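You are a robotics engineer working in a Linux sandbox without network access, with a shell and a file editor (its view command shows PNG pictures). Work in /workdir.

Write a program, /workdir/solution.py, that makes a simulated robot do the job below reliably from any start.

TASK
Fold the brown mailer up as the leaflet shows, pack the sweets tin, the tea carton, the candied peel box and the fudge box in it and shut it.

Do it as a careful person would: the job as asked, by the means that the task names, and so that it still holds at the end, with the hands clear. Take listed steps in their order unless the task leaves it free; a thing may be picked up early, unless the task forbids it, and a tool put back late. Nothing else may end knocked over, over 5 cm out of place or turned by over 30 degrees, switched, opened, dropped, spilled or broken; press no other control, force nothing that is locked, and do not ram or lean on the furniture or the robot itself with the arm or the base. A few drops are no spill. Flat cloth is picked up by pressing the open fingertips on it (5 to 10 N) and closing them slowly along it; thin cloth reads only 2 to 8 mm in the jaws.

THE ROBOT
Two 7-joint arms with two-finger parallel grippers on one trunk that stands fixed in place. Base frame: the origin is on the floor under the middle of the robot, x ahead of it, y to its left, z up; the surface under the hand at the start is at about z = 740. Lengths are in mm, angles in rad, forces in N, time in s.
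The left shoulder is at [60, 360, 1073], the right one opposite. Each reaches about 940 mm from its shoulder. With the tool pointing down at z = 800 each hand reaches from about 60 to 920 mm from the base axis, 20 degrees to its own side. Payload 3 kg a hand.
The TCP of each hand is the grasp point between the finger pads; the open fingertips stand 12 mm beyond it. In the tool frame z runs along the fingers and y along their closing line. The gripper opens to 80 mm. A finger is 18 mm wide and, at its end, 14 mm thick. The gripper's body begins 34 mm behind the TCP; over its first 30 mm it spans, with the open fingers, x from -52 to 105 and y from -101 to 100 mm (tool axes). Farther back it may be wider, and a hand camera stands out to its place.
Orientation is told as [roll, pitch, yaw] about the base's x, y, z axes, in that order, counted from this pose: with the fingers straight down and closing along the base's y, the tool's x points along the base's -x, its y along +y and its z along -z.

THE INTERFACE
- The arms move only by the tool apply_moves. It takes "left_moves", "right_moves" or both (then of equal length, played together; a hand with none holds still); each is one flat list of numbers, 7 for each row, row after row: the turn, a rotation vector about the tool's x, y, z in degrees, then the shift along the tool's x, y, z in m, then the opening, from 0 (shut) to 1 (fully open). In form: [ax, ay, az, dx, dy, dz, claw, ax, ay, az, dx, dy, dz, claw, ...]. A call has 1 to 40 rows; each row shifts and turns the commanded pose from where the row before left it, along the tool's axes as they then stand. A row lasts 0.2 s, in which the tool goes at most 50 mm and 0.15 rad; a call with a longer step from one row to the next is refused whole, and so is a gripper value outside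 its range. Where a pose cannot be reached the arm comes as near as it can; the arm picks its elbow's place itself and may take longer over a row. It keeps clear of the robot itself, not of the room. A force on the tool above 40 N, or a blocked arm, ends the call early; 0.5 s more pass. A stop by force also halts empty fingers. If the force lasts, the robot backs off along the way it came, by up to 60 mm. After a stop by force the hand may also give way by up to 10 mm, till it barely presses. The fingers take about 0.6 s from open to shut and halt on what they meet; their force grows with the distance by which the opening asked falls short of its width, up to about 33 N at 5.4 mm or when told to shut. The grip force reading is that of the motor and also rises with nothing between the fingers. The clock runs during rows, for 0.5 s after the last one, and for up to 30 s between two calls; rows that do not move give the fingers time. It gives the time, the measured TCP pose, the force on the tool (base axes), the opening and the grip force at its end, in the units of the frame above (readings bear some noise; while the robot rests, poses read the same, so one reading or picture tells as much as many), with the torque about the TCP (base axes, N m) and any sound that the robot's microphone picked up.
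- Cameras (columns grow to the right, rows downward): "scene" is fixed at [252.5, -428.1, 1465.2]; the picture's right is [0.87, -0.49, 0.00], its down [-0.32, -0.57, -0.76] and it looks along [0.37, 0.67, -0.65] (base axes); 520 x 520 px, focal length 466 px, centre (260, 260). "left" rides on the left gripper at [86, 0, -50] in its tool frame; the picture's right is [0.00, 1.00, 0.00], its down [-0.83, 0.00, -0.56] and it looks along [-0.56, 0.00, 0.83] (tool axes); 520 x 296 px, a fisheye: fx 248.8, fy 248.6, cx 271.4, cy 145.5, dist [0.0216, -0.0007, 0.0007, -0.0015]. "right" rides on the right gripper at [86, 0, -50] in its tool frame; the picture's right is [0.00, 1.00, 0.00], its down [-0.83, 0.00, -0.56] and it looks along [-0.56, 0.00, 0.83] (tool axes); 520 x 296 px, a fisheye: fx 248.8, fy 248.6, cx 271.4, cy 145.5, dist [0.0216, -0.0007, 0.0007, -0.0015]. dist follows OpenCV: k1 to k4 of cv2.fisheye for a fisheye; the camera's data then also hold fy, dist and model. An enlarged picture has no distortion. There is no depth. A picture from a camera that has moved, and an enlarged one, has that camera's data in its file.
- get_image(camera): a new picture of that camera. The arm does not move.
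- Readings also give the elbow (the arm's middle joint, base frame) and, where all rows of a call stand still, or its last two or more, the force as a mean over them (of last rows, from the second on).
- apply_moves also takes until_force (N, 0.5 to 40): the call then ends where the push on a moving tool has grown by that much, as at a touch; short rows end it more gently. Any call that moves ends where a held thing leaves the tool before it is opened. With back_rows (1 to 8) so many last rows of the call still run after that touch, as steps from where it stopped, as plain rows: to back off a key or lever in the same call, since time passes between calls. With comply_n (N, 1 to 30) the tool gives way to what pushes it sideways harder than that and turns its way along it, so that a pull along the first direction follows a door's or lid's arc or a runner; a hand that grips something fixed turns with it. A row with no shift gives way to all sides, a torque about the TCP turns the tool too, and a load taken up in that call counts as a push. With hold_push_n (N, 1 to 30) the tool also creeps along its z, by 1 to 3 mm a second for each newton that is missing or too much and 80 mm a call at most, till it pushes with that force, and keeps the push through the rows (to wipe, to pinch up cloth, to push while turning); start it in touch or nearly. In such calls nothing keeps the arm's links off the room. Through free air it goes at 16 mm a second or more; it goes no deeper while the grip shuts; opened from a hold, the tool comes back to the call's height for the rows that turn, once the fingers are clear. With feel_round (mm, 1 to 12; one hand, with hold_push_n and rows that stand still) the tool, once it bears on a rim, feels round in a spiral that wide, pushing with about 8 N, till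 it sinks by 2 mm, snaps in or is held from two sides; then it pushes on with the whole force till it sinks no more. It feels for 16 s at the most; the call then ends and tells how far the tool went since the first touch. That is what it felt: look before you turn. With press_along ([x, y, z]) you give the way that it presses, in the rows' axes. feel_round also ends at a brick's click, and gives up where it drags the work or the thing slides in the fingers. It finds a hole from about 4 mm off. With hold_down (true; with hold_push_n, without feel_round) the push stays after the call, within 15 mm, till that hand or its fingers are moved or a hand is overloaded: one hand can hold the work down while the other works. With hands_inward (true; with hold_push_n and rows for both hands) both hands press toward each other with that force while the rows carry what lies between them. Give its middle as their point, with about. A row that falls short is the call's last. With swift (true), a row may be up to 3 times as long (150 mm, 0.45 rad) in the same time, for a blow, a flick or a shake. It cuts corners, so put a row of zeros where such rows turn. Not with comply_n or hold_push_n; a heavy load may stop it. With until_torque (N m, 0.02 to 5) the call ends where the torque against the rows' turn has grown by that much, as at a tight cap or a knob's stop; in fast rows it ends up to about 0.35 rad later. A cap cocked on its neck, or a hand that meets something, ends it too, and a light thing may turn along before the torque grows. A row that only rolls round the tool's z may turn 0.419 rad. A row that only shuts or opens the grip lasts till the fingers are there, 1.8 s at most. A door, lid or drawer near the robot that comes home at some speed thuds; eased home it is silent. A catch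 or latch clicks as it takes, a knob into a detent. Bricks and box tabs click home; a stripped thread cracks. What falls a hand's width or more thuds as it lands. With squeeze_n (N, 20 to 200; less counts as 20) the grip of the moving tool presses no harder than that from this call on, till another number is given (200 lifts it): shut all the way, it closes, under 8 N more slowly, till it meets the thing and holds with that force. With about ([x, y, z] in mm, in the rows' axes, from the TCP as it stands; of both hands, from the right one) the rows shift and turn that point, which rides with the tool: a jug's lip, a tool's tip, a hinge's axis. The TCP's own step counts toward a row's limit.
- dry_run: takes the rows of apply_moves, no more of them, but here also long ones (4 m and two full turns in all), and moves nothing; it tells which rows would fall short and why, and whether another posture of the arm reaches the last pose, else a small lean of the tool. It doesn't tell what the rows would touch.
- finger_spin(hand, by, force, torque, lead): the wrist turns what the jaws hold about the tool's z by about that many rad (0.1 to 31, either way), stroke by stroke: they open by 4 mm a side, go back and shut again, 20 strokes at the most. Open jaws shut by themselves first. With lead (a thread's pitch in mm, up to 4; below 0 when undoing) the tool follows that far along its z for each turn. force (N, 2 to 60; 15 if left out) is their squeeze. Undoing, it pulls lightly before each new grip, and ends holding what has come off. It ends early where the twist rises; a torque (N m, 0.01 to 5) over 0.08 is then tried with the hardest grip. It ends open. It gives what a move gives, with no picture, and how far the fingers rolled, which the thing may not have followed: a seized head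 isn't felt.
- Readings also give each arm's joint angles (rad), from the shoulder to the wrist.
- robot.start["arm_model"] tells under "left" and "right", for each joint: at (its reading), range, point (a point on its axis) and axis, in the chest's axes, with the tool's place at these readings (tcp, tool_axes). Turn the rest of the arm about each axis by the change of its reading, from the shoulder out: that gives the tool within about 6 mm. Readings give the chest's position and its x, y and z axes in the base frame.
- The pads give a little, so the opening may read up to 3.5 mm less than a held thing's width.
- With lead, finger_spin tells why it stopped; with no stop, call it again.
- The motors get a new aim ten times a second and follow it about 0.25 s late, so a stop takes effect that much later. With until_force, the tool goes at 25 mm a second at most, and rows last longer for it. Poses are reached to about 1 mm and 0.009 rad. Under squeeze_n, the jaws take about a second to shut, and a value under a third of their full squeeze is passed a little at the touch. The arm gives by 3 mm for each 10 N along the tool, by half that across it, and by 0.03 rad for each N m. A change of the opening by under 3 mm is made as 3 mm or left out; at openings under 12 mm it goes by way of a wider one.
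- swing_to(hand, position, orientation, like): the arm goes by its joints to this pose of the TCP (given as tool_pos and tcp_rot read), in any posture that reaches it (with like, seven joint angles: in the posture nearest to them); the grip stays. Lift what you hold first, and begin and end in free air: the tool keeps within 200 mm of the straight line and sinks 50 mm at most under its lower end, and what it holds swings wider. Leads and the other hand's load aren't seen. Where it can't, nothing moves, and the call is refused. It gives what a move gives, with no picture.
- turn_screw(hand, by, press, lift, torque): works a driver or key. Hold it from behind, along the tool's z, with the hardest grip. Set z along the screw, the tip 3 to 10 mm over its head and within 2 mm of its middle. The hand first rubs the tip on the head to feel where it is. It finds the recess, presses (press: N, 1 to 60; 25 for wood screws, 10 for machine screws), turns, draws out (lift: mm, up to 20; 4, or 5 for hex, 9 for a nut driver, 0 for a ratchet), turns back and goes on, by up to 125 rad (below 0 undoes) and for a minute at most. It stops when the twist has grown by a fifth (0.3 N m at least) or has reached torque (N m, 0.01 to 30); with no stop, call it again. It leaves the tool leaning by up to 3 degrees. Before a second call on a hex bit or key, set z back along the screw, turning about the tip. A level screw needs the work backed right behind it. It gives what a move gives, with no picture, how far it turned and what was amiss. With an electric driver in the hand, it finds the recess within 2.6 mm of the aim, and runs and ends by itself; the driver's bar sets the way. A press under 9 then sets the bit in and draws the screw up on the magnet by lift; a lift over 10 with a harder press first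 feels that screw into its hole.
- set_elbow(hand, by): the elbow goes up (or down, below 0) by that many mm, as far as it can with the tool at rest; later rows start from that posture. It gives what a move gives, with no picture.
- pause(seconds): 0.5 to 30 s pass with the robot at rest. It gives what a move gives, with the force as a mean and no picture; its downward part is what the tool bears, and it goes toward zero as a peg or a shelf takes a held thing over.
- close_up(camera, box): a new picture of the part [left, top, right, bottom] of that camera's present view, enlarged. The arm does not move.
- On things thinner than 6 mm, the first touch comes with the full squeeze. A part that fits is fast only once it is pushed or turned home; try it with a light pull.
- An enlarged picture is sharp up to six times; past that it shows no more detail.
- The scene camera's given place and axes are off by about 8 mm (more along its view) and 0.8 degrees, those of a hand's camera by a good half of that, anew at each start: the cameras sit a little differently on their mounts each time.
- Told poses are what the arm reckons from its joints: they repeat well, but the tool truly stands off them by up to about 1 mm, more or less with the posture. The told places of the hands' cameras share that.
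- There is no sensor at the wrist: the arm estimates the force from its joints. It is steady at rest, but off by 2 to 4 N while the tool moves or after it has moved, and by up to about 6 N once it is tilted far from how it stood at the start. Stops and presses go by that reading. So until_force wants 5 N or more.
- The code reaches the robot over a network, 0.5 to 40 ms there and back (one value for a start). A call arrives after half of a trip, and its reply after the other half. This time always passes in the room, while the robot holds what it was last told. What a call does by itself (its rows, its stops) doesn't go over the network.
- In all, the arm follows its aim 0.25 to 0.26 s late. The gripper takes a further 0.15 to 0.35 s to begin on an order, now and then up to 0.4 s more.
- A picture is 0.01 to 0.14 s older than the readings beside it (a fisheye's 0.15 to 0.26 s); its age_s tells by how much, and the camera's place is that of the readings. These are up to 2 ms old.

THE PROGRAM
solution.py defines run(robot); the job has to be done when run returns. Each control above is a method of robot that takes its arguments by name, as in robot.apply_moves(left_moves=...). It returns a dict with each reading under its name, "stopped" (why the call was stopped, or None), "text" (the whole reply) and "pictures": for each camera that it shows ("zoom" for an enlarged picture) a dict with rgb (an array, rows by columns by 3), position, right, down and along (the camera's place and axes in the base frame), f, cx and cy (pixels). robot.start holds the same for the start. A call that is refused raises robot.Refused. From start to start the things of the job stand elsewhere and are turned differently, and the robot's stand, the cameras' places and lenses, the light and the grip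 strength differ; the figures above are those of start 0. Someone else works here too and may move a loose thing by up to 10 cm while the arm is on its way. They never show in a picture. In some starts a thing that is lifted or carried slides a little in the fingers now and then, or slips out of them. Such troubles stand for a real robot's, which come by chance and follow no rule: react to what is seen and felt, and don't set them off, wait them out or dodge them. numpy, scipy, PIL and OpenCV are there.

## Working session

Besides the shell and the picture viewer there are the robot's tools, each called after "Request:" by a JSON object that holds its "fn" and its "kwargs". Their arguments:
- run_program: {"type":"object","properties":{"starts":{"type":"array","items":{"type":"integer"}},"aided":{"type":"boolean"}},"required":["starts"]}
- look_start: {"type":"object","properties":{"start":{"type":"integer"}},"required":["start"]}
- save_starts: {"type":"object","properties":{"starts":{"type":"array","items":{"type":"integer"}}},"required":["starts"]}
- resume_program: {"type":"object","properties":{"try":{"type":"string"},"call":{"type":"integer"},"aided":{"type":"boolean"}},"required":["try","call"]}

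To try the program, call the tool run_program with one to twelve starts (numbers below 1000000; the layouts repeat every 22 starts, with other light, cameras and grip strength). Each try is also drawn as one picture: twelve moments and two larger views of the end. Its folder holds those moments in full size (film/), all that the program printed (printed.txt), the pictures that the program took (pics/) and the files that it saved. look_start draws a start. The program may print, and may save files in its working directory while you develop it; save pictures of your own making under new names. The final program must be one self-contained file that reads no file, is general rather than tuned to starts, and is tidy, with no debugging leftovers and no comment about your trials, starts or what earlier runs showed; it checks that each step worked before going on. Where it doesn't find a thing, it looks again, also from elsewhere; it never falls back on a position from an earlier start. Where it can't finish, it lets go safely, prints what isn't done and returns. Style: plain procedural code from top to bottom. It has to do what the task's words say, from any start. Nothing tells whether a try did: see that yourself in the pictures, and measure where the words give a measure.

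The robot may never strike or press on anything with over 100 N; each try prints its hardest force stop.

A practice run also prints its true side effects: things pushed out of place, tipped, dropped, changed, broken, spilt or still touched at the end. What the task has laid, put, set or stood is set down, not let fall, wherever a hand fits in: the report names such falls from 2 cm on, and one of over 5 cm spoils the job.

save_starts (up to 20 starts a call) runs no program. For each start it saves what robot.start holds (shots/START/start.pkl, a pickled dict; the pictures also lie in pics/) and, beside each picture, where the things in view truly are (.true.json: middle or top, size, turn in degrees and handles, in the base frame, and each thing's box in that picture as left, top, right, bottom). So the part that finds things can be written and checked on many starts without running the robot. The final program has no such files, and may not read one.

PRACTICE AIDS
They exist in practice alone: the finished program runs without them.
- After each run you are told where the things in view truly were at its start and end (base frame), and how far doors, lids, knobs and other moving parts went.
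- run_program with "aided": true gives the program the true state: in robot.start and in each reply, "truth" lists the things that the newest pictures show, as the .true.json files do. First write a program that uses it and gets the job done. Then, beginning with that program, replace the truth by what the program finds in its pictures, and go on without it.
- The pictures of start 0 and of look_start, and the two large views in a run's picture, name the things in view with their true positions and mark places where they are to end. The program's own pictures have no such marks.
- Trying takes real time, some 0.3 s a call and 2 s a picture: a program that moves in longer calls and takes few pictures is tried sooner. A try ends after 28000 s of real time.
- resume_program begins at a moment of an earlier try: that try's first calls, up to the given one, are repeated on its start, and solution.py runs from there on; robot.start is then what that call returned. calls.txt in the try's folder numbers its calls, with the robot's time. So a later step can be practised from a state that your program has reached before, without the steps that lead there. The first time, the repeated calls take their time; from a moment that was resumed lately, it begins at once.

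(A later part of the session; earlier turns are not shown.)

```bash
cd /workdir && cat src/c_see.py src/d_room.py
```

```text
# ---------------------------------------------------------------- pictures

def make_view(camera, picture):
    """A picture with its colours split into hue, set right for the camera's cast, and brightness."""
    log = np.log(picture['rgb'].astype(np.float32) + 8)
    hue = cv2.GaussianBlur(log[..., (0, 2)] - log[..., 1:2], (0, 0), 0.6)
    light = log.mean(2)
    if camera not in S.cast:
        S.cast[camera] = np.median(hue[(np.abs(hue).max(2) < 0.22) & (light > 4.1)], 0) - TABLE_HUE / 4
    usable = cv2.erode((light > 2.7).astype(np.float32), np.ones((3, 3)))
    if camera in HANDS:
        for u, v, reach in ((picture['cx'] + k * (18 + 1.2 * S.gap[camera]), 243, 40) for k in (-1, 1)):
            cv2.circle(usable, (int(u), v), reach, 0, -1)
        usable[245:] = 0
    view = SimpleNamespace(camera=camera, picture=picture, hue=(hue - S.cast[camera]).astype(np.float32),
                           light=light, usable=usable, likeness={},
                           axes=np.array([picture[k] for k in ('right', 'down', 'along')]).T)
    for hand in set(HANDS) - {camera}:
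        middles, radii = arm_now(hand)
        ahead = seen_from(eye(view), middles)
        sizes = 1.15 * picture['f'] * radii / np.maximum(ahead[:, 2], radii)
        for pixel, size, depth in zip(project(view, middles), sizes, ahead[:, 2]):
            if depth > 60:
                cv2.circle(usable, (int(pixel[0]), int(pixel[1])), int(size), 0, -1)
    return view


def take(camera, points=None):
    """A new view; the scene camera's is enlarged to the given points."""
    if points is None:
        return make_view(camera, S.robot.get_image(camera=camera)['pictures'][camera])
    pixels = project(S.scene, points)
    size = S.scene.light.shape[::-1]
    half = min(np.ptp(pixels, axis=0).max() / 2 + 15, min(size) / 2)
    middle = np.clip((pixels.min(0) + pixels.max(0)) / 2, half, np.array(size) - half)
    box = [int(v) for v in (*(middle - half), *(middle + half))]
    return make_view(camera, S.robot.close_up(camera=camera, box=box)['pictures']['zoom'])


def likeness(view, name):
    """How much each pixel has the colour of the card or of one of the goods, from 0 to 1."""
    if name not in view.likeness:
        line = (GOODS[name][1] if name in GOODS else CARD_HUE) - TABLE_HUE
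        size = np.linalg.norm(line)
        along = (view.hue - TABLE_HUE) @ line / size ** 2
        across = np.abs((view.hue - TABLE_HUE) @ (line[1], -line[0])) / size ** 2
        if name in GOODS:
            like = np.clip(along / 0.6, 0, 1) * np.clip(3 - 8 * across / (np.abs(along) + 0.2), 0, 1)
        else:
            like = np.clip(np.minimum(along, 6 - 2.5 * along), 0, 1) * np.clip(3 - 6 * across, 0, 1)
        view.likeness[name] = like.astype(np.float32)
    return view.likeness[name]


def eye(view, mounts=None):
    """The camera's frame, with the error of its mount taken out."""
    error = (mounts or S.mounts)[view.camera]
    T = frame(view.axes, view.picture['position'])
    return T @ frame(rx(error[3]) @ ry(error[4]) @ rz(error[5]), error[:3])


def project(view, points, mounts=None):
    picture = view.picture
    p = seen_from(eye(view, mounts), points)
    radius = np.hypot(p[..., 0], p[..., 1]) + 1e-9
    angle = np.arctan2(radius, p[..., 2])
    if picture.get('model') == 'fisheye':
        bent = np.minimum(angle, 1.5)
        bent = bent * (1 + sum(k * bent ** (2 * i + 2) for i, k in enumerate(picture['dist'])))
    else:
        bent = np.tan(np.minimum(angle, 1.5))
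    focal = np.array([picture['f'], picture.get('fy', picture['f'])])
    return p[..., :2] * (bent / radius)[..., None] * focal + (picture['cx'] - 0.5, picture['cy'] - 0.5)


def sample(image, pixels):
    return cv2.remap(image, np.atleast_3d(pixels).reshape(len(pixels), -1, 2).astype(np.float32), None,
                     cv2.INTER_LINEAR)


def first_hit(frames, origin, rays):
    """For each ray, how far it goes till it meets one of the pieces."""
    nearest = np.full(len(rays), 9999.0)
    for name, T in frames.items():
        piece = SLABS[name]
        start, ways = seen_from(T, origin), rays @ T[:3, :3]
        far = (piece.half - start[2]) / np.where(np.abs(ways[:, 2]) < 1e-6, 1e-6, ways[:, 2])
        inside = ((start[:2] + far[:, None] * ways[:, :2]) @ piece.normals.T < piece.limits + 0.5).all(1)
        nearest = np.where(inside & (far > 0), np.minimum(nearest, far), nearest)
    return nearest


def rim(view, state):
    """The edges of a thing as a view would show them: points, outward ways, and which lie against the room."""
    frames = pieces(state)
    origin = eye(view)[:3, 3]
    names, local, points, ways = [], [], [], []
    for name, T in frames.items():
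        piece = SLABS[name]
        start = seen_from(T, origin)
        way = unit(np.cross(piece.tangents, piece.points - start))
        way *= np.sign(np.cross(piece.tangents, (0, 0, 1))[:, None] @ way[..., None] + 1e-9)[:, 0]
        edge = piece.points + np.sign(way) * (0, 0, piece.half)
        names += [name] * len(edge)
        local.append(edge)
        points.append(carry(T, edge))
        ways.append(way @ T[:3, :3].T)
    names, local, points, ways = np.array(names), np.vstack(local), np.vstack(points), np.vstack(ways)
    depth = np.linalg.norm(points - origin, axis=1)
    pixels = project(view, points)
    across = project(view, points + ways) - pixels
    scale = np.linalg.norm(across, axis=1)
    ahead, beside, beyond = (first_hit(frames, origin, unit(points + out * ways - origin)) for out in (0, 2, 4))
    free = beyond > 9000
    shown = (ahead > depth - 6) & (free | (2 * beside - beyond > depth + 12)) & (scale > 0.05)
    shown &= sample(view.usable, pixels)[:, 0] > 0.9
    return SimpleNamespace(names=names[shown], local=local[shown], pixels=pixels[shown], scale=scale[shown],
                           across=unit(across[shown]), free=free[shown])


def measure(view, state, reach):
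    """Where the picture has a thing's edges, searched within reach of where the state puts them.

    Against the room an edge is told by the colour, and against the thing itself by the brightness.
    """
    edges = rim(view, state)
    if not len(edges.pixels):
        return None
    span = np.maximum(reach * edges.scale, 2)[:, None]
    offsets = np.arange(-int(span.max()) - 4, int(span.max()) + 5)
    along = edges.pixels[:, None] + offsets[:, None] * edges.across[:, None]
    like = sample(likeness(view, state['name']), along)
    fade, shade = (ndimage.correlate1d(profile, np.array([1, 1, 1, 0, -1, -1, -1]) / 3, mode='nearest')
                   for profile in (like, sample(view.light, along)))
    drop = np.where(edges.free[:, None], fade, np.minimum(2.5 * np.abs(shade), 0.6) * (np.abs(fade) < 0.4) * like)
    drop *= ndimage.minimum_filter1d(sample(view.usable, along), 7) > 0.9
    best = np.argmax(drop * np.exp(-0.5 * (offsets / span) ** 2) * (np.abs(offsets) <= span), 1)
    for _ in range(3):
        best = np.clip(best, 1, len(offsets) - 2)
        a, b, c = around = np.array([drop[np.arange(len(best)), best + k] for k in (-1, 0, 1)])
        peak, best = best, best + around.argmax(0) - 1
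    shift = offsets[peak] + np.clip(0.5 * (a - c) / np.minimum(a - 2 * b + c, -1e-3), -0.5, 0.5)
    return SimpleNamespace(**vars(edges), view=view, found=edges.pixels + shift[:, None] * edges.across,
                           weight=np.where(b > 0.2, b, 0), near=np.exp(-0.5 * (shift / span[:, 0]) ** 2))


def support(views, state, reach=2.5):
    """How far the pictures bear a state out: edges that are found count for it, missing ones against it."""
    marks = [mark for mark in (measure(view, state, reach) for view in views) if mark]
    return sum((np.minimum(1, 2 * mark.weight) * mark.near - np.where(mark.free, 0.5, 0.3)).sum() for mark in marks)


def misfit(marks, state, mounts):
    """How many pixels each measured edge lies off the model."""
    frames = pieces(state)
    errors = []
    for mark in marks:
        points = np.zeros_like(mark.local)
        for name, T in frames.items():
            points[mark.names == name] = carry(T, mark.local[mark.names == name])
        errors.append(((project(mark.view, points, mounts) - mark.found) * mark.across).sum(1))
    return np.concatenate(errors)


def fit(views, state, spread, reaches=(12, 6, 3, 2), cameras=()):
    """Fits a thing's outline to the pictures. Spread names what is free, and how uncertain it is.

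    The mounts of the given cameras are fitted along with it. Gives the new state, and the share of the
    edges in view that the pictures bear out.
    """
    keys = list(spread)
    sigma = np.concatenate([list(spread.values())] + [[6] * 3 + [0.6] * 3 if camera == 'scene' else
                                                      [3.5] * 3 + [0.4] * 3 for camera in cameras])

    def unpack(x):
        values = x * sigma
        mounts = dict(zip(cameras, values[len(keys):].reshape(-1, 6)))
        return {**state, **{key: state.get(key, 0) + v for key, v in zip(keys, values)}}, {**S.mounts, **mounts}

    x = np.concatenate([np.zeros(len(keys))] + [S.mounts[camera] for camera in cameras]) / sigma
    for reach in reaches:
        now, S.mounts = unpack(x)
        marks = [mark for mark in (measure(view, now, reach) for view in views) if mark]
        if not marks:
            return state, 0
        weight, scale = (np.concatenate([getattr(mark, key) for mark in marks]) for key in ('weight', 'scale'))
        error = misfit(marks, *unpack(x))
        slope = np.array([misfit(marks, *unpack(x + 0.01 * e)) - error for e in np.eye(len(x))]).T / 0.01
        for _ in range(4):
            trust = weight / (1 + (error / np.maximum(0.7, reach * scale / 3)) ** 2) / 9
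            change = -np.linalg.solve(slope.T * trust @ slope + np.eye(len(x)), slope.T @ (trust * error) + x)
            x, error = x + change, error + slope @ change
    now, S.mounts = unpack(x)
    good = (weight > 0) & (np.abs(error) < np.maximum(1.2, 1.5 * scale))
    return now, good.sum() / max(len(good), 20 if state['name'] in GOODS else 150)


def table_grid(T, x_range, y_range, cell, z=0):
    """Points over a part of the table, as rows along the frame's x and columns along its y."""
    x, y = np.meshgrid(np.arange(*x_range, cell), np.arange(*y_range, cell), indexing='ij')
    return carry(T, np.dstack([x, y, np.full(x.shape, z)]))


def from_above(views, images, points):
    """The mean of the views' images at the given points, and how many views show each point."""
    total = count = 0
    for view, image in zip(views, images):
        pixels = project(view, points)
        shown = sample(view.usable, pixels) > 0.9
        total, count = total + shown * sample(image.astype(np.float32), pixels), count + shown
    return total / np.maximum(count, 1), count


def footprint(state, T, x_range, y_range, cell):
    """A mask of what a thing covers, on the grid of table_grid."""
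    mask = np.zeros((len(np.arange(*x_range, cell)), len(np.arange(*y_range, cell))), np.uint8)
    for name, piece in pieces(state).items():
        corners = SLABS[name].corners
        corners = seen_from(T, carry(piece, np.c_[corners, np.zeros(len(corners))]))[:, :2]
        cv2.fillPoly(mask, [np.int32(16 * (corners - (x_range[0], y_range[0]))[:, ::-1] / cell)], 1, shift=4)
    return mask


def search(views, name, T, grid, allowed=1):
    """The places on a grid where a thing's outline matches its colour, the best first: state and match, 1 at best."""
    half, ring, height, period = (72, 16, 16, 180) if name in GOODS else (330, 30, 3, 360)
    cell, points = grid[2], table_grid(T, *grid, height)
    like, count = from_above(views, [likeness(view, name) ** 2 for view in views], points)
    like = np.pad((2 * like - 1) * (count > 0), half // cell).astype(np.float32)
    matches = []
    for yaw in range(0, period, 4):
        mask = footprint(dict(name=name, x=0, y=0, yaw=yaw), flat(0, 0, 0), (-half, half + 1), (-half, half + 1), cell)
        template = 2.0 * mask - cv2.dilate(mask, np.ones((2 * ring // cell + 1,) * 2))
        matches.append(cv2.matchTemplate(like, np.float32(template / np.abs(template).sum()), cv2.TM_CCORR))
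    match, yaws, found = np.max(matches, 0) * allowed, wrap(heading(T) + 4 * np.argmax(matches, 0)), []
    for _ in range(3):
        best = np.unravel_index(match.argmax(), match.shape)
        found.append((dict(name=name, x=points[best][0], y=points[best][1], yaw=yaws[best]), match[best]))
        match[np.linalg.norm(points - points[best], axis=2) < 50] = 0
    return found


# ---------------------------------------------------------------- the room

def find_table(views):
    """The table's frame: its origin on the front edge, where the floor's colour ends, and x across that edge."""
    cell, x_range, y_range = 5, (-100, 1000), (-900, 900)
    points = table_grid(flat(0, 0, 0), x_range, y_range, cell)
    bare = cv2.dilate(footprint(S.mailer, flat(0, 0, 0), x_range, y_range, cell), np.ones((9, 9))) == 0
    slopes = np.zeros((2, *bare.shape))
    for view in views:
        floor, shown = from_above([view], [np.minimum(1, 2 * likeness(view, 'mailer'))], points)
        slopes += np.gradient(cv2.GaussianBlur(floor, (0, 0), 1)) * ndimage.binary_erosion(bare & (shown > 0), None, 3)
    best = -np.inf
    for yaw in np.arange(-75, 75, 0.5):
        way = np.array(cs(yaw))
        bins = np.maximum(0, points[..., :2] @ way / 3).astype(int)
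        drop = ndimage.gaussian_filter1d(np.bincount(bins.ravel(), -np.tensordot(way, slopes, 1).ravel()), 2)
        drop = drop[40:int(way @ (S.mailer['x'], S.mailer['y']) / 3)]
        if len(drop) and drop.max() > best:
            best, table = drop.max(), flat(*way * (3 * (np.argmax(drop) + 40.5)), yaw)
    return table


def distances(mask):
    return ndimage.distance_transform_edt(~mask) * MAP[2] if mask.any() else np.full(mask.shape, 999.0)


def find_wall(views):
    """How far along the table its end meets the wall, which shows as a straight step to a lighter and warmer grey."""
    points, steps = table_grid(S.table, (20, 450), *MAP[1:]), []
    for view in views:
        pixels = project(view, points)
        shade = sample(view.light + 2 * (view.hue[..., 0] - view.hue[..., 1]), pixels)
        shade[sample(view.usable, pixels) < 0.9] = np.nan
        steps.append(shade[:, 4:] - shade[:, :-4])
    along = np.arange(*MAP[1], MAP[2])[2:-2]
    step = np.ma.median(np.ma.masked_invalid(np.vstack(steps)), 0).filled(0)
    return along[np.argmax(step * (along > seen_from(S.table, place()[:3, 3])[1] + 200))]


def off_table(views):
    """A map of how far the hue is from that of the table round the blank; NaN where no view shows it."""
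    points = table_grid(S.table, *MAP)
    near = distances(footprint(S.mailer, S.table, *MAP) > 0)
    ring = (near > 15) & (near < 90) & (seen_from(S.table, points)[..., 0] > 20)
    maps = []
    for view in views:
        pixels = project(view, points)
        hue, shown = sample(view.hue, pixels), sample(view.usable, pixels) > 0.9
        table = hue[ring & shown & (np.abs(hue).max(2) < 0.15)]
        if len(table) > 100:
            maps.append(np.ma.array(hue - np.median(table, 0), mask=np.dstack([~shown] * 2)))
    return np.abs(np.ma.median(np.ma.array(maps), 0).filled(np.nan)).max(2)


def map_room(views):
    """Maps the wall at the table's end, and the tall and the low things on the table. Finds the goods."""
    u, v = np.moveaxis(seen_from(S.table, table_grid(S.table, *MAP))[..., :2], -1, 0)
    tint, beyond = off_table(views), v >= find_wall(views)
    top = (u > 15) & (distances(beyond) > 15) & (distances(footprint(S.mailer, S.table, *MAP) > 0) > 10)
    pale = ndimage.binary_opening(top & ~(tint < 0.055) & ~(tint > 0.17), np.ones((6, 6)))
    taken = ndimage.binary_opening(top & ~(tint < 0.065), np.ones((2, 2)))
    tall = taken & (distances(pale) < 50)
    S.layers = dict(wall=(2000, distances(beyond)), tall=(350, distances(tall)))
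    S.free = np.uint8((u > 0) & ~beyond & ~tall)
    S.goods = {}
    for name in GOODS:
        find_goods(views, name)
    blobs = ndimage.label(taken & ~tall & (S.layers['goods'][1] > 16))[0]
    S.layers['low'] = (55, distances((blobs > 0) & (np.bincount(blobs.ravel())[blobs] > 160)))


def map_uncovered(views):
    """Adds the coloured things to the map that lay under the blank or that it has drawn along."""
    points = table_grid(S.table, *MAP)
    tint, shown = from_above(views, [(np.abs(view.hue).max(2) > 0.6) for view in views], points)
    near = distances(footprint(S.mailer, S.table, *MAP) > 0) < 120
    taken = ndimage.binary_opening((tint > 0.9) & near & (S.free > 0) & (S.layers['goods'][1] > 40), np.ones((3, 3)))
    S.layers['low'] = (55, np.minimum(S.layers['low'][1], distances(taken)))


def find_goods(views, name, radius=None, least=0.6):
    """Searches for one of the goods, if need be only round its last place. Tells whether the pictures show it."""
    allowed = S.free > footprint(S.mailer, S.table, *MAP)
    if radius:
        allowed = allowed * (np.linalg.norm(table_grid(S.table, *MAP) - place(S.goods[name])[:3, 3], axis=2) < radius)
    fits = [fit(views, {**state, 'yaw': state['yaw'] + turned}, dict(x=10, y=10, yaw=10), (14, 10, 6, 3, 2))
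            for state, match in search(views, name, S.table, MAP, allowed) if match > 0.42 for turned in (0, 90)]
    found = [state for state, share in fits if share > least]
    if found:
        S.goods[name] = max(found, key=lambda state: support(views, state))
    map_goods()
    return bool(found)


def map_goods():
    covered = sum((footprint(state, S.table, *MAP) for state in S.goods.values()), np.zeros_like(S.free))
    S.layers['goods'] = (22, distances(covered > 0))


def look_from(hand, pose):
    """Takes a hand to a pose, or as near to it as suits its arm. Tells whether it got there."""
    way = unit((seen_from(place(), S.arms[hand].point[0]) - pose.T[:3, 3]) * (1, 1, 0))
    best, chosen, depth = 7, None, crowding(hand)
    for i, (pull, rise) in enumerate(((0, 0), (0, 50), (60, 0), (-60, 30), (120, 30), (-120, 60), (180, 60))):
        path = [shifted(pose, *way * pull + (0, 0, rise))]
        T = place() @ path[0].T
        cost = i / 2 + (depth(*hand_balls(T[:3, :3], T[:3, 3], pose.gap)) / 15) ** 2
        cost += ease(hand, path) + brushing(spot(S.mailer), path) if cost < best else 0
        if cost < best:
            best, chosen = cost, path
    try:
        if chosen:
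            stage(hand, chosen)
    except Trouble:
        return False
    return bool(chosen)


def look_with_both(poses):
    """Takes pictures from a pose for each hand. A hand that finds no way to its pose tries again after the other."""
    for hand in [hand for hand, pose in poses.items() if not look_from(hand, pose)]:
        look_from(hand, poses[hand])
    wait(0.5)
    return [take(hand) for hand in HANDS]


def look_round():
    """Looks at the mailer and the table round it from high in front and from the sides."""
    middle = carry(place(), (0, 55, 0))
    ahead = within(flat(*middle[:2], np.degrees(np.arctan2(middle[1], middle[0])) * 0.8 - 96))
    views = []
    for where in (lambda side: tips(side * 170, -170, 340, 0, -19, gap=80),
                  lambda side: tips(side * 190, -30, 230, side * 90, gap=80)):
        order = sorted(HANDS, key=lambda hand: np.linalg.norm(S.aim[hand][:2, 3] - middle[:2]))
        views += look_with_both({hand: moved(ahead, where(SIDE[hand])) for hand in order})
    return views + [take('scene', surface(S.mailer))]


def survey():
    """Finds the blank and maps the table. The blank's known outline also shows how the cameras sit."""
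    views = [make_view(camera, picture) for camera, picture in S.robot.start['pictures'].items()]
    S.scene = next(view for view in views if view.camera == 'scene')
    for _ in range(3):
        S.mailer = search(views, 'mailer', flat(0, 0, 0), ((100, 1050), (-750, 750), 6))[0][0]
        S.mailer = fit(views, S.mailer, dict(x=30, y=30, yaw=10), (30, 20, 12, 6, 3), CAMERAS)[0]
        views += look_round()
        S.mailer, share = fit(views, S.mailer, dict(x=10, y=10, yaw=3), (8, 5, 3, 2, 2), CAMERAS)
        if share > 0.55:
            S.table = find_table(views)
            map_room(views)
            return views
        views, S.mounts = views[-5:], {camera: np.zeros(6) for camera in CAMERAS}
    raise Trouble('the blank is not to be seen')
```

```bash
cd /workdir && cat src/e_strokes.py
```

```text
# ---------------------------------------------------------------- strokes

def reach(hand, pose):
    """The stroke that brings a hand in from wherever it is."""
    return Stroke({hand: [pose]}, None)


def go(hand, step, *poses, **options):
    """A stroke of one hand, step mm a row."""
    return Stroke({hand: list(poses)}, step, **options)


def legs(strokes):
    """For each stroke that brings a hand in, by its number: the hand and all of its way from there on."""
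    found, latest = {}, {}
    for i, stroke in enumerate(strokes):
        for hand, path in stroke.paths.items():
            if not stroke.step:
                found[i] = latest[hand] = hand, []
            latest[hand][1].extend(path)
    return found


def perform(stroke):
    spin = min(0.14, stroke.step / 100)
    hand, path = next(iter(stroke.paths.items()))
    try:
        if move(stroke.paths, stroke.step, spin, stroke.limit):
            raise Trouble(f'the {hand} hand has met something')
    except Slip:
        if stroke.holds:
            raise
        done = np.argmin([np.linalg.norm((pose.T - here(hand).T)[:3, 3]) for pose in path])
        move({name: poses[min(done, len(poses) - 1):] for name, poses in stroke.paths.items()}, stroke.step, spin)
    opening = S.reply[f'{hand}_opening']
    if stroke.holds and not stroke.holds[0] < opening < stroke.holds[1]:
        raise Trouble(f'the {hand} fingers stand {opening:.1f} mm apart')
    if stroke.pause:
        wait(stroke.pause)


def play(strokes, company=True):
    """Plays strokes. Just before the first touch, it makes sure that the mailer is still in its place."""
    ways, rise, S.clicks = legs(strokes), dict.fromkeys(HANDS, 0), 0
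    first = next(i for i, stroke in enumerate(strokes) if stroke.step)
    for i, stroke in enumerate(strokes):
        if i == first:
            confirm()
        if not stroke.step:
            stage(*ways[i], company)
        elif not (stroke.till_click and S.clicks > 1):
            perform(stroke._replace(paths={hand: [shifted(pose, z=rise[hand]) for pose in path]
                                           for hand, path in stroke.paths.items()}))
        if stroke.feels:
            rise = {hand: np.clip(measured(hand)[2, 3] - TABLE - 12, 0, 1.5) + 1.1 for hand in HANDS}


def back_off():
    """Sets what is held down on the table or lets go of the card, and draws the hands back along their fingers."""
    for hand in (S.working, OTHER[S.working]):
        for _ in range(2):
            try:
                if S.holding == hand:
                    S.holding = None
                    if S.reply[f'{hand}_opening'] > 15:
                        if seen_from(S.table, S.aim[hand][:3, 3])[0] < 30:
                            move({hand: [S.source]}, 25)
                        move({hand: [shifted(here(hand), z=20 - here(hand).T[2, 3])]}, 3, touch=6)
                        grip(hand, min(80, S.reply[f'{hand}_opening'] + 7))
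                if S.aim[hand][2, 3] < TABLE + 228:
                    if S.reply[f'{hand}_opening'] > S.gap[hand] + 1:
                        grip(hand, min(80, S.reply[f'{hand}_opening'] + 16))
                    move({hand: [backed(here(hand), 60)]}, 15)
                break
            except Trouble as trouble:
                print(f'While drawing back: {trouble}.')


def hinge(end, radius, angle):
    """Where the outer face of the front (end -1) or back wall (end 1) is, in y and z, so far from its crease."""
    c, s = cs(angle)
    return end * (59 + radius * c + 1.5 * s), 1.5 + radius * s - 1.5 * c


def press_down(hand, pose, pull=0):
    return [reach(hand, shifted(pose, z=80)), go(hand, 25, shifted(pose, z=5)), go(hand, 3, shifted(pose, 0, -pull, -5))]


def lift_off(hand, pose):
    return [go(hand, 30, shifted(pose, z=80))]


def take_hold(hand, pose, gap=50, holds=CARD):
    return [reach(hand, opened(backed(pose, 65), gap)), go(hand, 30, opened(pose, gap)),
            go(hand, 30, pose, pose, holds=holds)]


def let_go(hand, pose, gap=45):
    pose = opened(pose, gap)
    return [go(hand, 30, pose, pose, backed(pose, 65))]


def on_flap(hand):
    """Open fingertips on the flat side flap, to hold the mailer in place."""
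    return tips(SIDE[hand] * 200, 0, 0.5, SIDE[hand] * 90, gap=80)


def front_wall_strokes(hand, state):
    """One hand holds the base down. The other lifts the front wall where it juts over the table's edge."""
    other = OTHER[hand]
    hold = tips(SIDE[other] * 25, 20, 6.7, 180, -24, gap=80)

    def finger(angle, feed=0):
        lean = np.interp(angle, (0, 60, 130), (12, 15, 32))
        c, s = cs(lean)
        y, z = np.add(hinge(-1, 61.5 - feed, angle), (12 * s, -12 * c)) if angle < 90 - lean else hinge(-1, 49.5, angle)
        return tips(SIDE[hand] * 38, y - 9 * c, z - 9 * s, 0, lean)

    now = state.get('front wall', 0)
    if now < 25:
        beside = shifted(finger(0, -6), z=-1)
        start = [reach(hand, shifted(beside, 0, -6, 90)), go(hand, 25, shifted(beside, 0, -4, 17)), go(hand, 4, beside),
                 go(hand, 2, finger(0, 2), finger(6, 4), finger(15, 4)), go(hand, 4, finger(25, 4), finger(35, 4))]
    else:
        start = [reach(hand, shifted(finger(now), 0, -25, 80)), go(hand, 25, shifted(finger(now), 0, -15))]
    rising = [finger(angle, np.interp(angle, (45, 85), (4, 0))) for angle in range(45, 146, 10) if angle > now]
    return [*press_down(other, hold, 2), *start, go(hand, 8, *rising, finger(148)),
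            go(hand, 3, finger(158), pause=4),
            go(hand, 15, *map(finger, range(150, 69, -20))), *lift_off(hand, finger(70)), *lift_off(other, hold)]


def front_grip(hand, angle=90, x=55, height=44):
    """The fingers on the upper part of the raised front wall."""
    c, s = cs(angle)
    return tips(SIDE[hand] * x, -59 - height * c, 1.5 + height * s, SIDE[hand] * 90, 90 - angle, SIDE[hand] * 20)


def slide_grip(hand):
    """The fingers on the front wall; once the box is packed, on a side wall and leaning away from the lid's flaps."""
    return tips(SIDE[hand] * 88.5, -30, 48, 0, 32) if S.packed else front_grip(hand, 90, 25)


def slide_strokes(hand, spots):
    """Draws the mailer along the table by one of its walls."""
    poses = [moved(within(flat(*where)) @ tilt(S.mailer), slide_grip(hand)) for where in spots]
    gap, holds = (34, DOUBLE_WALL) if S.packed else (40, CARD)
    return [*take_hold(hand, poses[0], gap, holds), go(hand, 20, *poses, holds=holds), *let_go(hand, poses[-1], 30)]


def back_crease_strokes(hand, state):
    """Breaks the back crease by tipping the base up. That lifts the lid enough for a finger to get under it."""
    other, side = OTHER[hand], SIDE[hand]
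    hold = tips(side * 55, 137, 5.8, side * 90, 0, side * 18, 80)
    tipped = [moved(pivot((0, 59, 1.5), rx(-angle)), front_grip(other, np.interp(angle, (0, 40, 60), (90, 76, 74))))
              for angle in np.linspace(0, 58, 7)]
    return [*press_down(hand, hold, 2), *take_hold(other, tipped[0]),
            go(other, 15, *tipped[1:], pause=3, holds=CARD), go(other, 15, *tipped[:0:-1], holds=CARD),
            *let_go(other, tipped[1]), *lift_off(hand, hold)]


def back_wall_strokes(hand, state):
    """One hand holds the base flat. The other gets under the lid's rim and takes the back wall well past upright."""
    other, side, now = OTHER[hand], SIDE[hand], state.get('back wall', 0)

    def finger(y, z, lean=0):
        c, s = cs(lean)
        return tips(side * 30, y + 9 * c, z - 9 * s, 0, -lean)

    def under_rim(angle):
        y, z = hinge(1, 232, angle)
        low = np.interp(angle, (8, 15, 35, 60), (20, 20, 12, 16))
        return finger(y, max(4, z - low), np.interp(angle, (10, 40), (0, 8)))

    behind = [finger(*hinge(1, radius, angle), lean) for radius, angle, lean in (
        (220, 72, 8), (217, 90, 8), (217, 105, 10), (215, 118, 20), (200, 128, 28), (140, 133, 28), (85, 136, 28),
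        (85, 141, 25))]
    first = finger(302, 4) if now < 25 else shifted(under_rim(now), 0, 20, -12)
    rising = [under_rim(angle) for angle in (5, 10, 15, 20, 25, 30, 37, 45, 55, 65) if angle > now or now < 25]
    return [*press_down(other, on_flap(other)),
            reach(hand, shifted(first, 0, -8, 100)), go(hand, 35, shifted(first, z=76), first),
            go(hand, 12, *rising, under_rim(75)), go(hand, 22, *behind[1:-1]), go(hand, 5, behind[-1], pause=4),
            go(hand, 30, *behind[-3::-1]), *lift_off(hand, behind[0]), *lift_off(other, on_flap(other))]


def ear_pose(side, end, angle, wall, radius, z, yaw, lean, roll, gap):
    """One finger of the hand against the outer face of an ear that is folded to this angle."""
    R = rz(side * yaw) @ rx(lean) @ ry(-side * roll) @ rz(90) @ DOWN
    (c, s), (ca, sa) = cs(wall), cs(angle)
    up, out, across = np.array([(0, end * c, s), (0, end * s, -c), (side, 0, 0)])
    normal = sa * across + ca * out
    facing = normal @ R
    point = (side * 90, end * 59, 0) + radius * (ca * across - sa * out) + (z - 1.5) * up
    point += normal * (1.5 + 9 * abs(facing[0]) + 7 * abs(facing[1]) + 8 * max(0, facing[2]))
    point[2] = z
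    return Pose(frame(R, point - R[:, 1] * np.sign(R[:2, 1] @ (side, 1)) * (gap / 2 + 7) - 12 * R[:, 2]), gap)


def back_ear_strokes(hand):
    side = SIDE[hand]

    def finger(angle):
        return ear_pose(side, 1, angle, *(np.interp(angle, (-20, 20, 40, 60, 80, 100, 135), values) for values in (
            (77, 88, 88, 86, 84, 82, 80), (46, 44, 44, 44, 44, 44, 44), (35, 36, 37, 37, 37, 37, 36),
            (60, 54, 45, 34, 28, 22, 15), (33, 32, 30, 25, 20, 15, 14), (-2, -6, -10, -17, -18, -17, -15))), 80)

    return [reach(hand, shifted(finger(-20), side * 60, 0, 110)), go(hand, 40, shifted(finger(-20), side * 22, 0, 40)),
            go(hand, 15, finger(-20)), go(hand, 11, *map(finger, (*range(-10, 41, 10), *range(55, 136, 16))), pause=4),
            go(hand, 20, *map(finger, (120, 103, 87, 70)), backed(finger(70), 60))]


def front_ear_strokes(hand):
    """The finger first pushes low down. Else the wall would tip and the ear's edge dig into the side flap."""
    def finger(angle):
        wall, radius, z, roll, gap = (np.interp(angle, (-45, 4, 38, 55, 89, 140), values) for values in (
            (88, 90, 90, 89, 88, 84), (45, 45, 44, 42, 42, 42), (22, 19, 20, 25, 30, 30), (10, 19, 19, 17, 10, 10),
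            (0, 0, 0, 20, 80, 80)))
        return ear_pose(SIDE[hand], -1, angle, wall, radius, z, 90, 10, roll, gap)

    return [reach(hand, backed(finger(-48), 70)), go(hand, 30, finger(-48)),
            go(hand, 12, *map(finger, range(-30, 141, 17)), pause=4),
            go(hand, 20, *map(finger, (125, 107, 88, 70)), backed(finger(70), 70))]


def ear_strokes(hand, state):
    """Pushes the ears of one side in that are still out, while the other hand holds the mailer."""
    other = OTHER[hand]
    strokes = press_down(other, on_flap(other))
    for ear, make in (('back ear', back_ear_strokes), ('front ear', front_ear_strokes)):
        if state.get(f'{hand} {ear}', 0) < EAR[0]:
            strokes += make(hand)
    return strokes + lift_off(other, on_flap(other))


def side_wall_strokes(hand, state):
    """The other hand tips the mailer by its tuck, so that this one gets under the flap and rolls it over the ears.

    A flap that is bent over already is raised by the outer finger and folded down by the inner one.
    """
    other, side = OTHER[hand], SIDE[hand]
    back = np.clip(state.get('back wall', 0), 62, 91)

    def tuck(angle, gap=0, down=0):
        y, z = hinge(1, 212 - down, angle)
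        return tips(-side * 42, y - 1.5, z, -side * 90, max(angle - 90, -8), -side * 25, gap)

    def face(x, z, gap=0, low=22, lean=15):
        c, s = cs(lean)
        return tips(side * (x + (14 + gap / 2) * c - low * s), -8, z - (14 + gap / 2) * s - low * c, 0, 0, side * lean, gap)

    def arc(angle, gap, low=10, lean=15):
        c, s = cs(angle)
        return face(93 + 126 * c + 1.5 * s, 1.5 + 126 * s, gap, low, lean)

    def astride(x, z, gap):
        return tips(side * (x + gap / 2), -8, z, gap=gap)

    def pinch(x, lean, gap=0):
        c, s = cs(lean)
        return tips(side * (x - 9 * s), -8, 37 - 9 * c, 0, 0, side * lean, gap)

    def beneath(angle, gap=80):
        (c, s), (cl, sl) = cs(angle), cs(35)
        x, z = 93 + 63 * c + 3 * s - gap / 2 * cl - 7 * sl, 1.5 + 63 * s + gap / 2 * sl - 7 * cl
        return tips(side * x, -8, z, 0, 0, side * 35, gap)

    def front(y, z=52):
        return tips(side * 70, y, z, 0, 5, side * 15)

    taken, hold = tuck(max(back, 82)), tuck(91, 0, 2)
    half_tipped, tipped = (moved(pivot((-side * 93, 0, 0), ry(-side * angle)), hold) for angle in (9, 18))
    strokes = [reach(other, backed(tuck(back, 70), 60)), go(other, 30, tuck(back, 70)),
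               go(other, 20, opened(taken, 6), taken, taken, taken, holds=CARD),
               go(other, 10, shifted(taken, z=-2), hold, holds=CARD)]
    if state.get('front wall', 0) < 87:
        strokes += [reach(hand, front(-100, 110)), go(hand, 30, front(-95)), go(hand, 6, front(-68.5), pause=1),
                    go(hand, 30, front(-90), front(-100, 110))]
    if state.get(f'{hand} wall top', 0) + state.get(f'{hand} inner wall', 0) < 65:
        strokes += [reach(hand, face(228, 170)),
                    go(other, 25, tipped, holds=CARD), go(hand, 25, face(222, 90)), go(hand, 8, face(207, 90)),
                    Stroke({other: [half_tipped, hold], hand: [face(199, 88), face(186, 86)]}, 10, holds=CARD),
                    go(hand, 12, arc(50, 10, 16), arc(60, 25), arc(70, 44, 14, 8), arc(80, 44, 18, 0),
                       astride(109, 110, 44)),
                    go(hand, 8, astride(92, 106, 48), astride(76, 97, 54), astride(62, 84, 56), astride(60, 73, 52)),
                    go(hand, 6, astride(68, 65, 46), astride(65, 59, 46))]
    else:
        angles = np.linspace(np.clip(state[f'{hand} outer wall'] - 12, 14, 70), 90, 6)
        strokes += [reach(hand, shifted(beneath(angles[0]), side * 25, 0, 110)),
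                    go(hand, 20, shifted(beneath(angles[0]), side * 14)),
                    go(hand, 8, *map(beneath, angles), *(beneath(90, gap) for gap in (68, 56, 46, 46))),
                    go(hand, 8, astride(52, 58, 46))]
    rocking = go(hand, 40, *(pinch(89.5, lean) for lean in (8, 0, -5, -10) for _ in range(4)), till_click=True)
    return [*strokes, go(hand, 6, astride(62, 42, 44), astride(67.5, 27, 44)),
            go(hand, 40, *[pinch(84, -10, 30)] * 2, *[pinch(88, -10)] * 4, holds=DOUBLE_WALL), rocking, rocking, rocking,
            go(hand, 20, *[pinch(89.5, -10, 30)] * 3, pinch(89.5, -5, 30), astride(74.5, 110, 30)),
            *let_go(other, hold, 40)]


def over_slot(side, z, gap=0):
    """The hand over one half of the box, with a thing's underside at the height z. It leans away from the lid."""
    return moved(frame(ry(-7 * side), (34 * side, 3, z)), tips(0, 0, 10, 0, 16, 0, gap))


def filling_strokes(hand, state):
    return [reach(hand, over_slot(SIDE[hand], 90, 45)), go(hand, 30, *(
        over_slot(side, z, 45) for side, z in ((SIDE[hand], 10), (SIDE[hand], 90), (-SIDE[hand], 90), (-SIDE[hand], 10))))]


def tuck_grip(hand, angle=0, down=2.5, lean=8):
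    """The fingers on the tuck of the upright lid, turned about the tuck's crease."""
    pose = tips(SIDE[hand] * (lean - 23), 60.3, 212 - down, SIDE[hand] * 90, 0, SIDE[hand] * lean)
    return moved(pivot((0, 60.3, 179.5 - down), rx(angle)), pose)


def wing_strokes(hand, state):
    """One finger pushes the wing round; then the fingers pinch it against the lid, so that it stays folded."""
    other, side = OTHER[hand], SIDE[hand]

    def pad(x, y, gap=55):
        return tips(side * x, y + gap / 2, 135, side * 90, 0, side * 60, gap)

    def push(angle):
        (c, s), radius = cs(angle), np.interp(angle, (90, 120), (43, 48))
        return pad(86.5 + radius * c + 1.5 * s, 60 - radius * s + 1.5 * c + np.interp(angle, (75, 105), (14, 0)))

    def pinch(angle, slack=0):
        c, s = cs(180 - angle)
        gap = 1.5 + (23.5 * s + 1.5) / c
        return pad(63, 61.5 - gap, gap + slack)

    tuck = max(0, state.get('tuck', 0) - 10)
    taken = moved(pivot((0, 60, 64.5), rx(state.get('lid', 0))), tuck_grip(other, tuck, 0, 28))
    hold = tuck_grip(other, min(tuck, 40), lean=28)
    return [*take_hold(other, taken), go(other, 10, hold),
            reach(hand, pad(190, 100)), go(hand, 30, pad(130, 90)), go(hand, 10, *map(push, range(0, 121, 15))),
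            go(hand, 8, pinch(130, 6), pinch(145, 1), pinch(155), *[pinch(165)] * 3, pause=4),
            go(hand, 15, pinch(130, 10), push(120), push(100), push(80), pad(150, 25)),
            go(hand, 30, shifted(pad(150, 25), side * 50, 0, 70)), *let_go(other, hold)]


def tuck_strokes(hand, state):
    angles = np.linspace(max(0, state.get('tuck', 0) - 5), 92, 7)
    return [*take_hold(hand, tuck_grip(hand, angles[0], 0)),
            go(hand, 12, *(tuck_grip(hand, angle) for angle in angles), pause=4, holds=CARD),
            go(hand, 12, tuck_grip(hand, 75), tuck_grip(hand, 55, 0)), *let_go(hand, tuck_grip(hand, 55, 0), 40)]


def lid_strokes(hand, state):
    """The fingers straddle the tuck's crease, steer the tuck in behind the front wall and press the lid home.

    The other hand bears on the top edge of a side wall meanwhile, so that the box stays in place.
    """
    other, side = OTHER[hand], SIDE[hand]

    def cap(tuck):
        c, s = cs(tuck)
        gap = 57 * s - 2
        return tips(0, 74 - gap / 2, 181 + 57 * c, side * 90, gap=gap)

    def straddle(lid, tuck, on_tuck, on_lid, slack=0):
        (c, s), (ct, st) = cs(lid), cs(tuck)
        along, inward = np.array([(-s, c), (-c, -s)])
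        crease = (60, 64.5) + 115 * along
        front = crease + on_tuck * (ct * along + st * inward) + 1.5 * (st * along - ct * inward)
        rear = crease - on_lid * along - (1.5 + slack) * inward
        span = rear - front
        return tips(0, *(front + rear) / 2, side * 90, np.degrees(np.arctan2(span[1], span[0])), 0, np.linalg.norm(span))

    def push(lid, on_lid, lean, gap):
        (c, s), (cl, sl) = cs(lid), cs(lean)
        y, z = 60 - (115 - on_lid) * s + 1.5 * c, 64.5 + (115 - on_lid) * c + 1.5 * s
        return tips(0, y - gap / 2 * cl, z - gap / 2 * sl, side * 90, lean, 0, gap)

    now, home = state.get('lid', 0), push(91.5, 38, 0, 80)
    if now > 65:
        return [*press_down(hand, shifted(push(now, 38, 0, 80), z=8))[:2], go(hand, 5, home, pause=1, limit=16), *lift_off(hand, home)]
    over, *bending = (moved(pivot((0, 60, 64.5), rx(now)), pose) for pose in (
        shifted(cap(32), z=45), *map(cap, (32, 45, 60, 75, 90)), straddle(0, 103, 46, 9, 12), straddle(0, 108, 43, 13, 8), straddle(0, 114, 40, 14)))
    closing = [straddle(*values) for values in (
        (20, 114, 39, 22), (30, 114, 37, 27), (40, 114, 36, 31), (52, 116, 34, 35), (60, 116, 32, 38), (66, 114, 30, 40),
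        (70, 112, 27, 40)) if values[0] > now] + [push(74, 38, 18, 55), push(80, 38, 10, 70), push(86, 38, 3, 80), home]
    hold = tips(-side * 95, 0, 65, -side * 90, 0, -side * 36, 70)
    return [*press_down(other, hold), reach(hand, over), go(hand, 30, bending[0]),
            go(hand, 8, *bending[1:], *closing, pause=1, limit=16), *lift_off(hand, home), *lift_off(other, hold)]


# The leaflet's steps: how each is done, which hands can do it, and the creases that it folds.
EAR = 71, 80, 135
STEPS = [Step('raising the front wall', front_wall_strokes, HANDS, {'front wall': (72, 90, 130)}),
         Step('breaking the back crease', back_crease_strokes, HANDS, {'back wall': (6, 13, 90)}),
         Step('raising the back wall', back_wall_strokes, HANDS, {'back wall': (60, 78, 120)}),
         *(Step(f'folding the {hand} ears in', ear_strokes, [hand], {f'{hand} back ear': EAR, f'{hand} front ear': EAR})
           for hand in HANDS),
         *(Step(f'rolling the {hand} side wall over', side_wall_strokes, [hand], {f'{hand} outer wall': (80, 90, 90)})
           for hand in HANDS),
         Step('packing the goods', filling_strokes, HANDS, {}),
         *(Step(f'folding the {hand} wing', wing_strokes, [hand], {f'{hand} wing': (85, 94, 130)}) for hand in HANDS),
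         Step('folding the tuck', tuck_strokes, HANDS, {'tuck': (36, 52, 110)}),
         Step('shutting the lid', lid_strokes, HANDS, {'lid': (84, 90, 90), 'tuck': (75, 90, 99)})]


def side_wall(hand, *angles):
    return dict(zip((f'{hand} outer wall', f'{hand} wall top', f'{hand} inner wall'), angles))


def after(step, state):
    """The state in which a step should leave the mailer. A side wall holds its ears and their walls square."""
    state = {**state, **{crease: usual for crease, (_, usual, _) in step.creases.items()}}
    if step.strokes is side_wall_strokes:
        hand = step.hands[0]
        state.update({**side_wall(hand, 90, 80, 100), f'{hand} back ear': 90, f'{hand} front ear': 90,
                      'front wall': 89, 'back wall': 90})
    return state


def outcomes(step):
    """The states in which a step may have left the mailer. A side wall that is not latched springs half open."""
    states = [after(step, S.mailer), S.mailer]
    if step.strokes is side_wall_strokes and S.clicks < 2:
        states += [{**S.mailer, **side_wall(step.hands[0], 50, *bends)} for bends in ((37, 9), (40, 36), (52, 56))]
    return states


def held_square(state):
    """The creases that latched side walls hold, so that their angles need no fitting."""
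    hands = [hand for hand in HANDS if state.get(f'{hand} wall top', 0) > 60 and state[f'{hand} outer wall'] > 80]
    parts = [f'{hand} {part}' for hand in hands for part in ('outer wall', 'front ear', 'back ear')]
    return parts + ['front wall', 'back wall'] * (len(hands) == 2)
```

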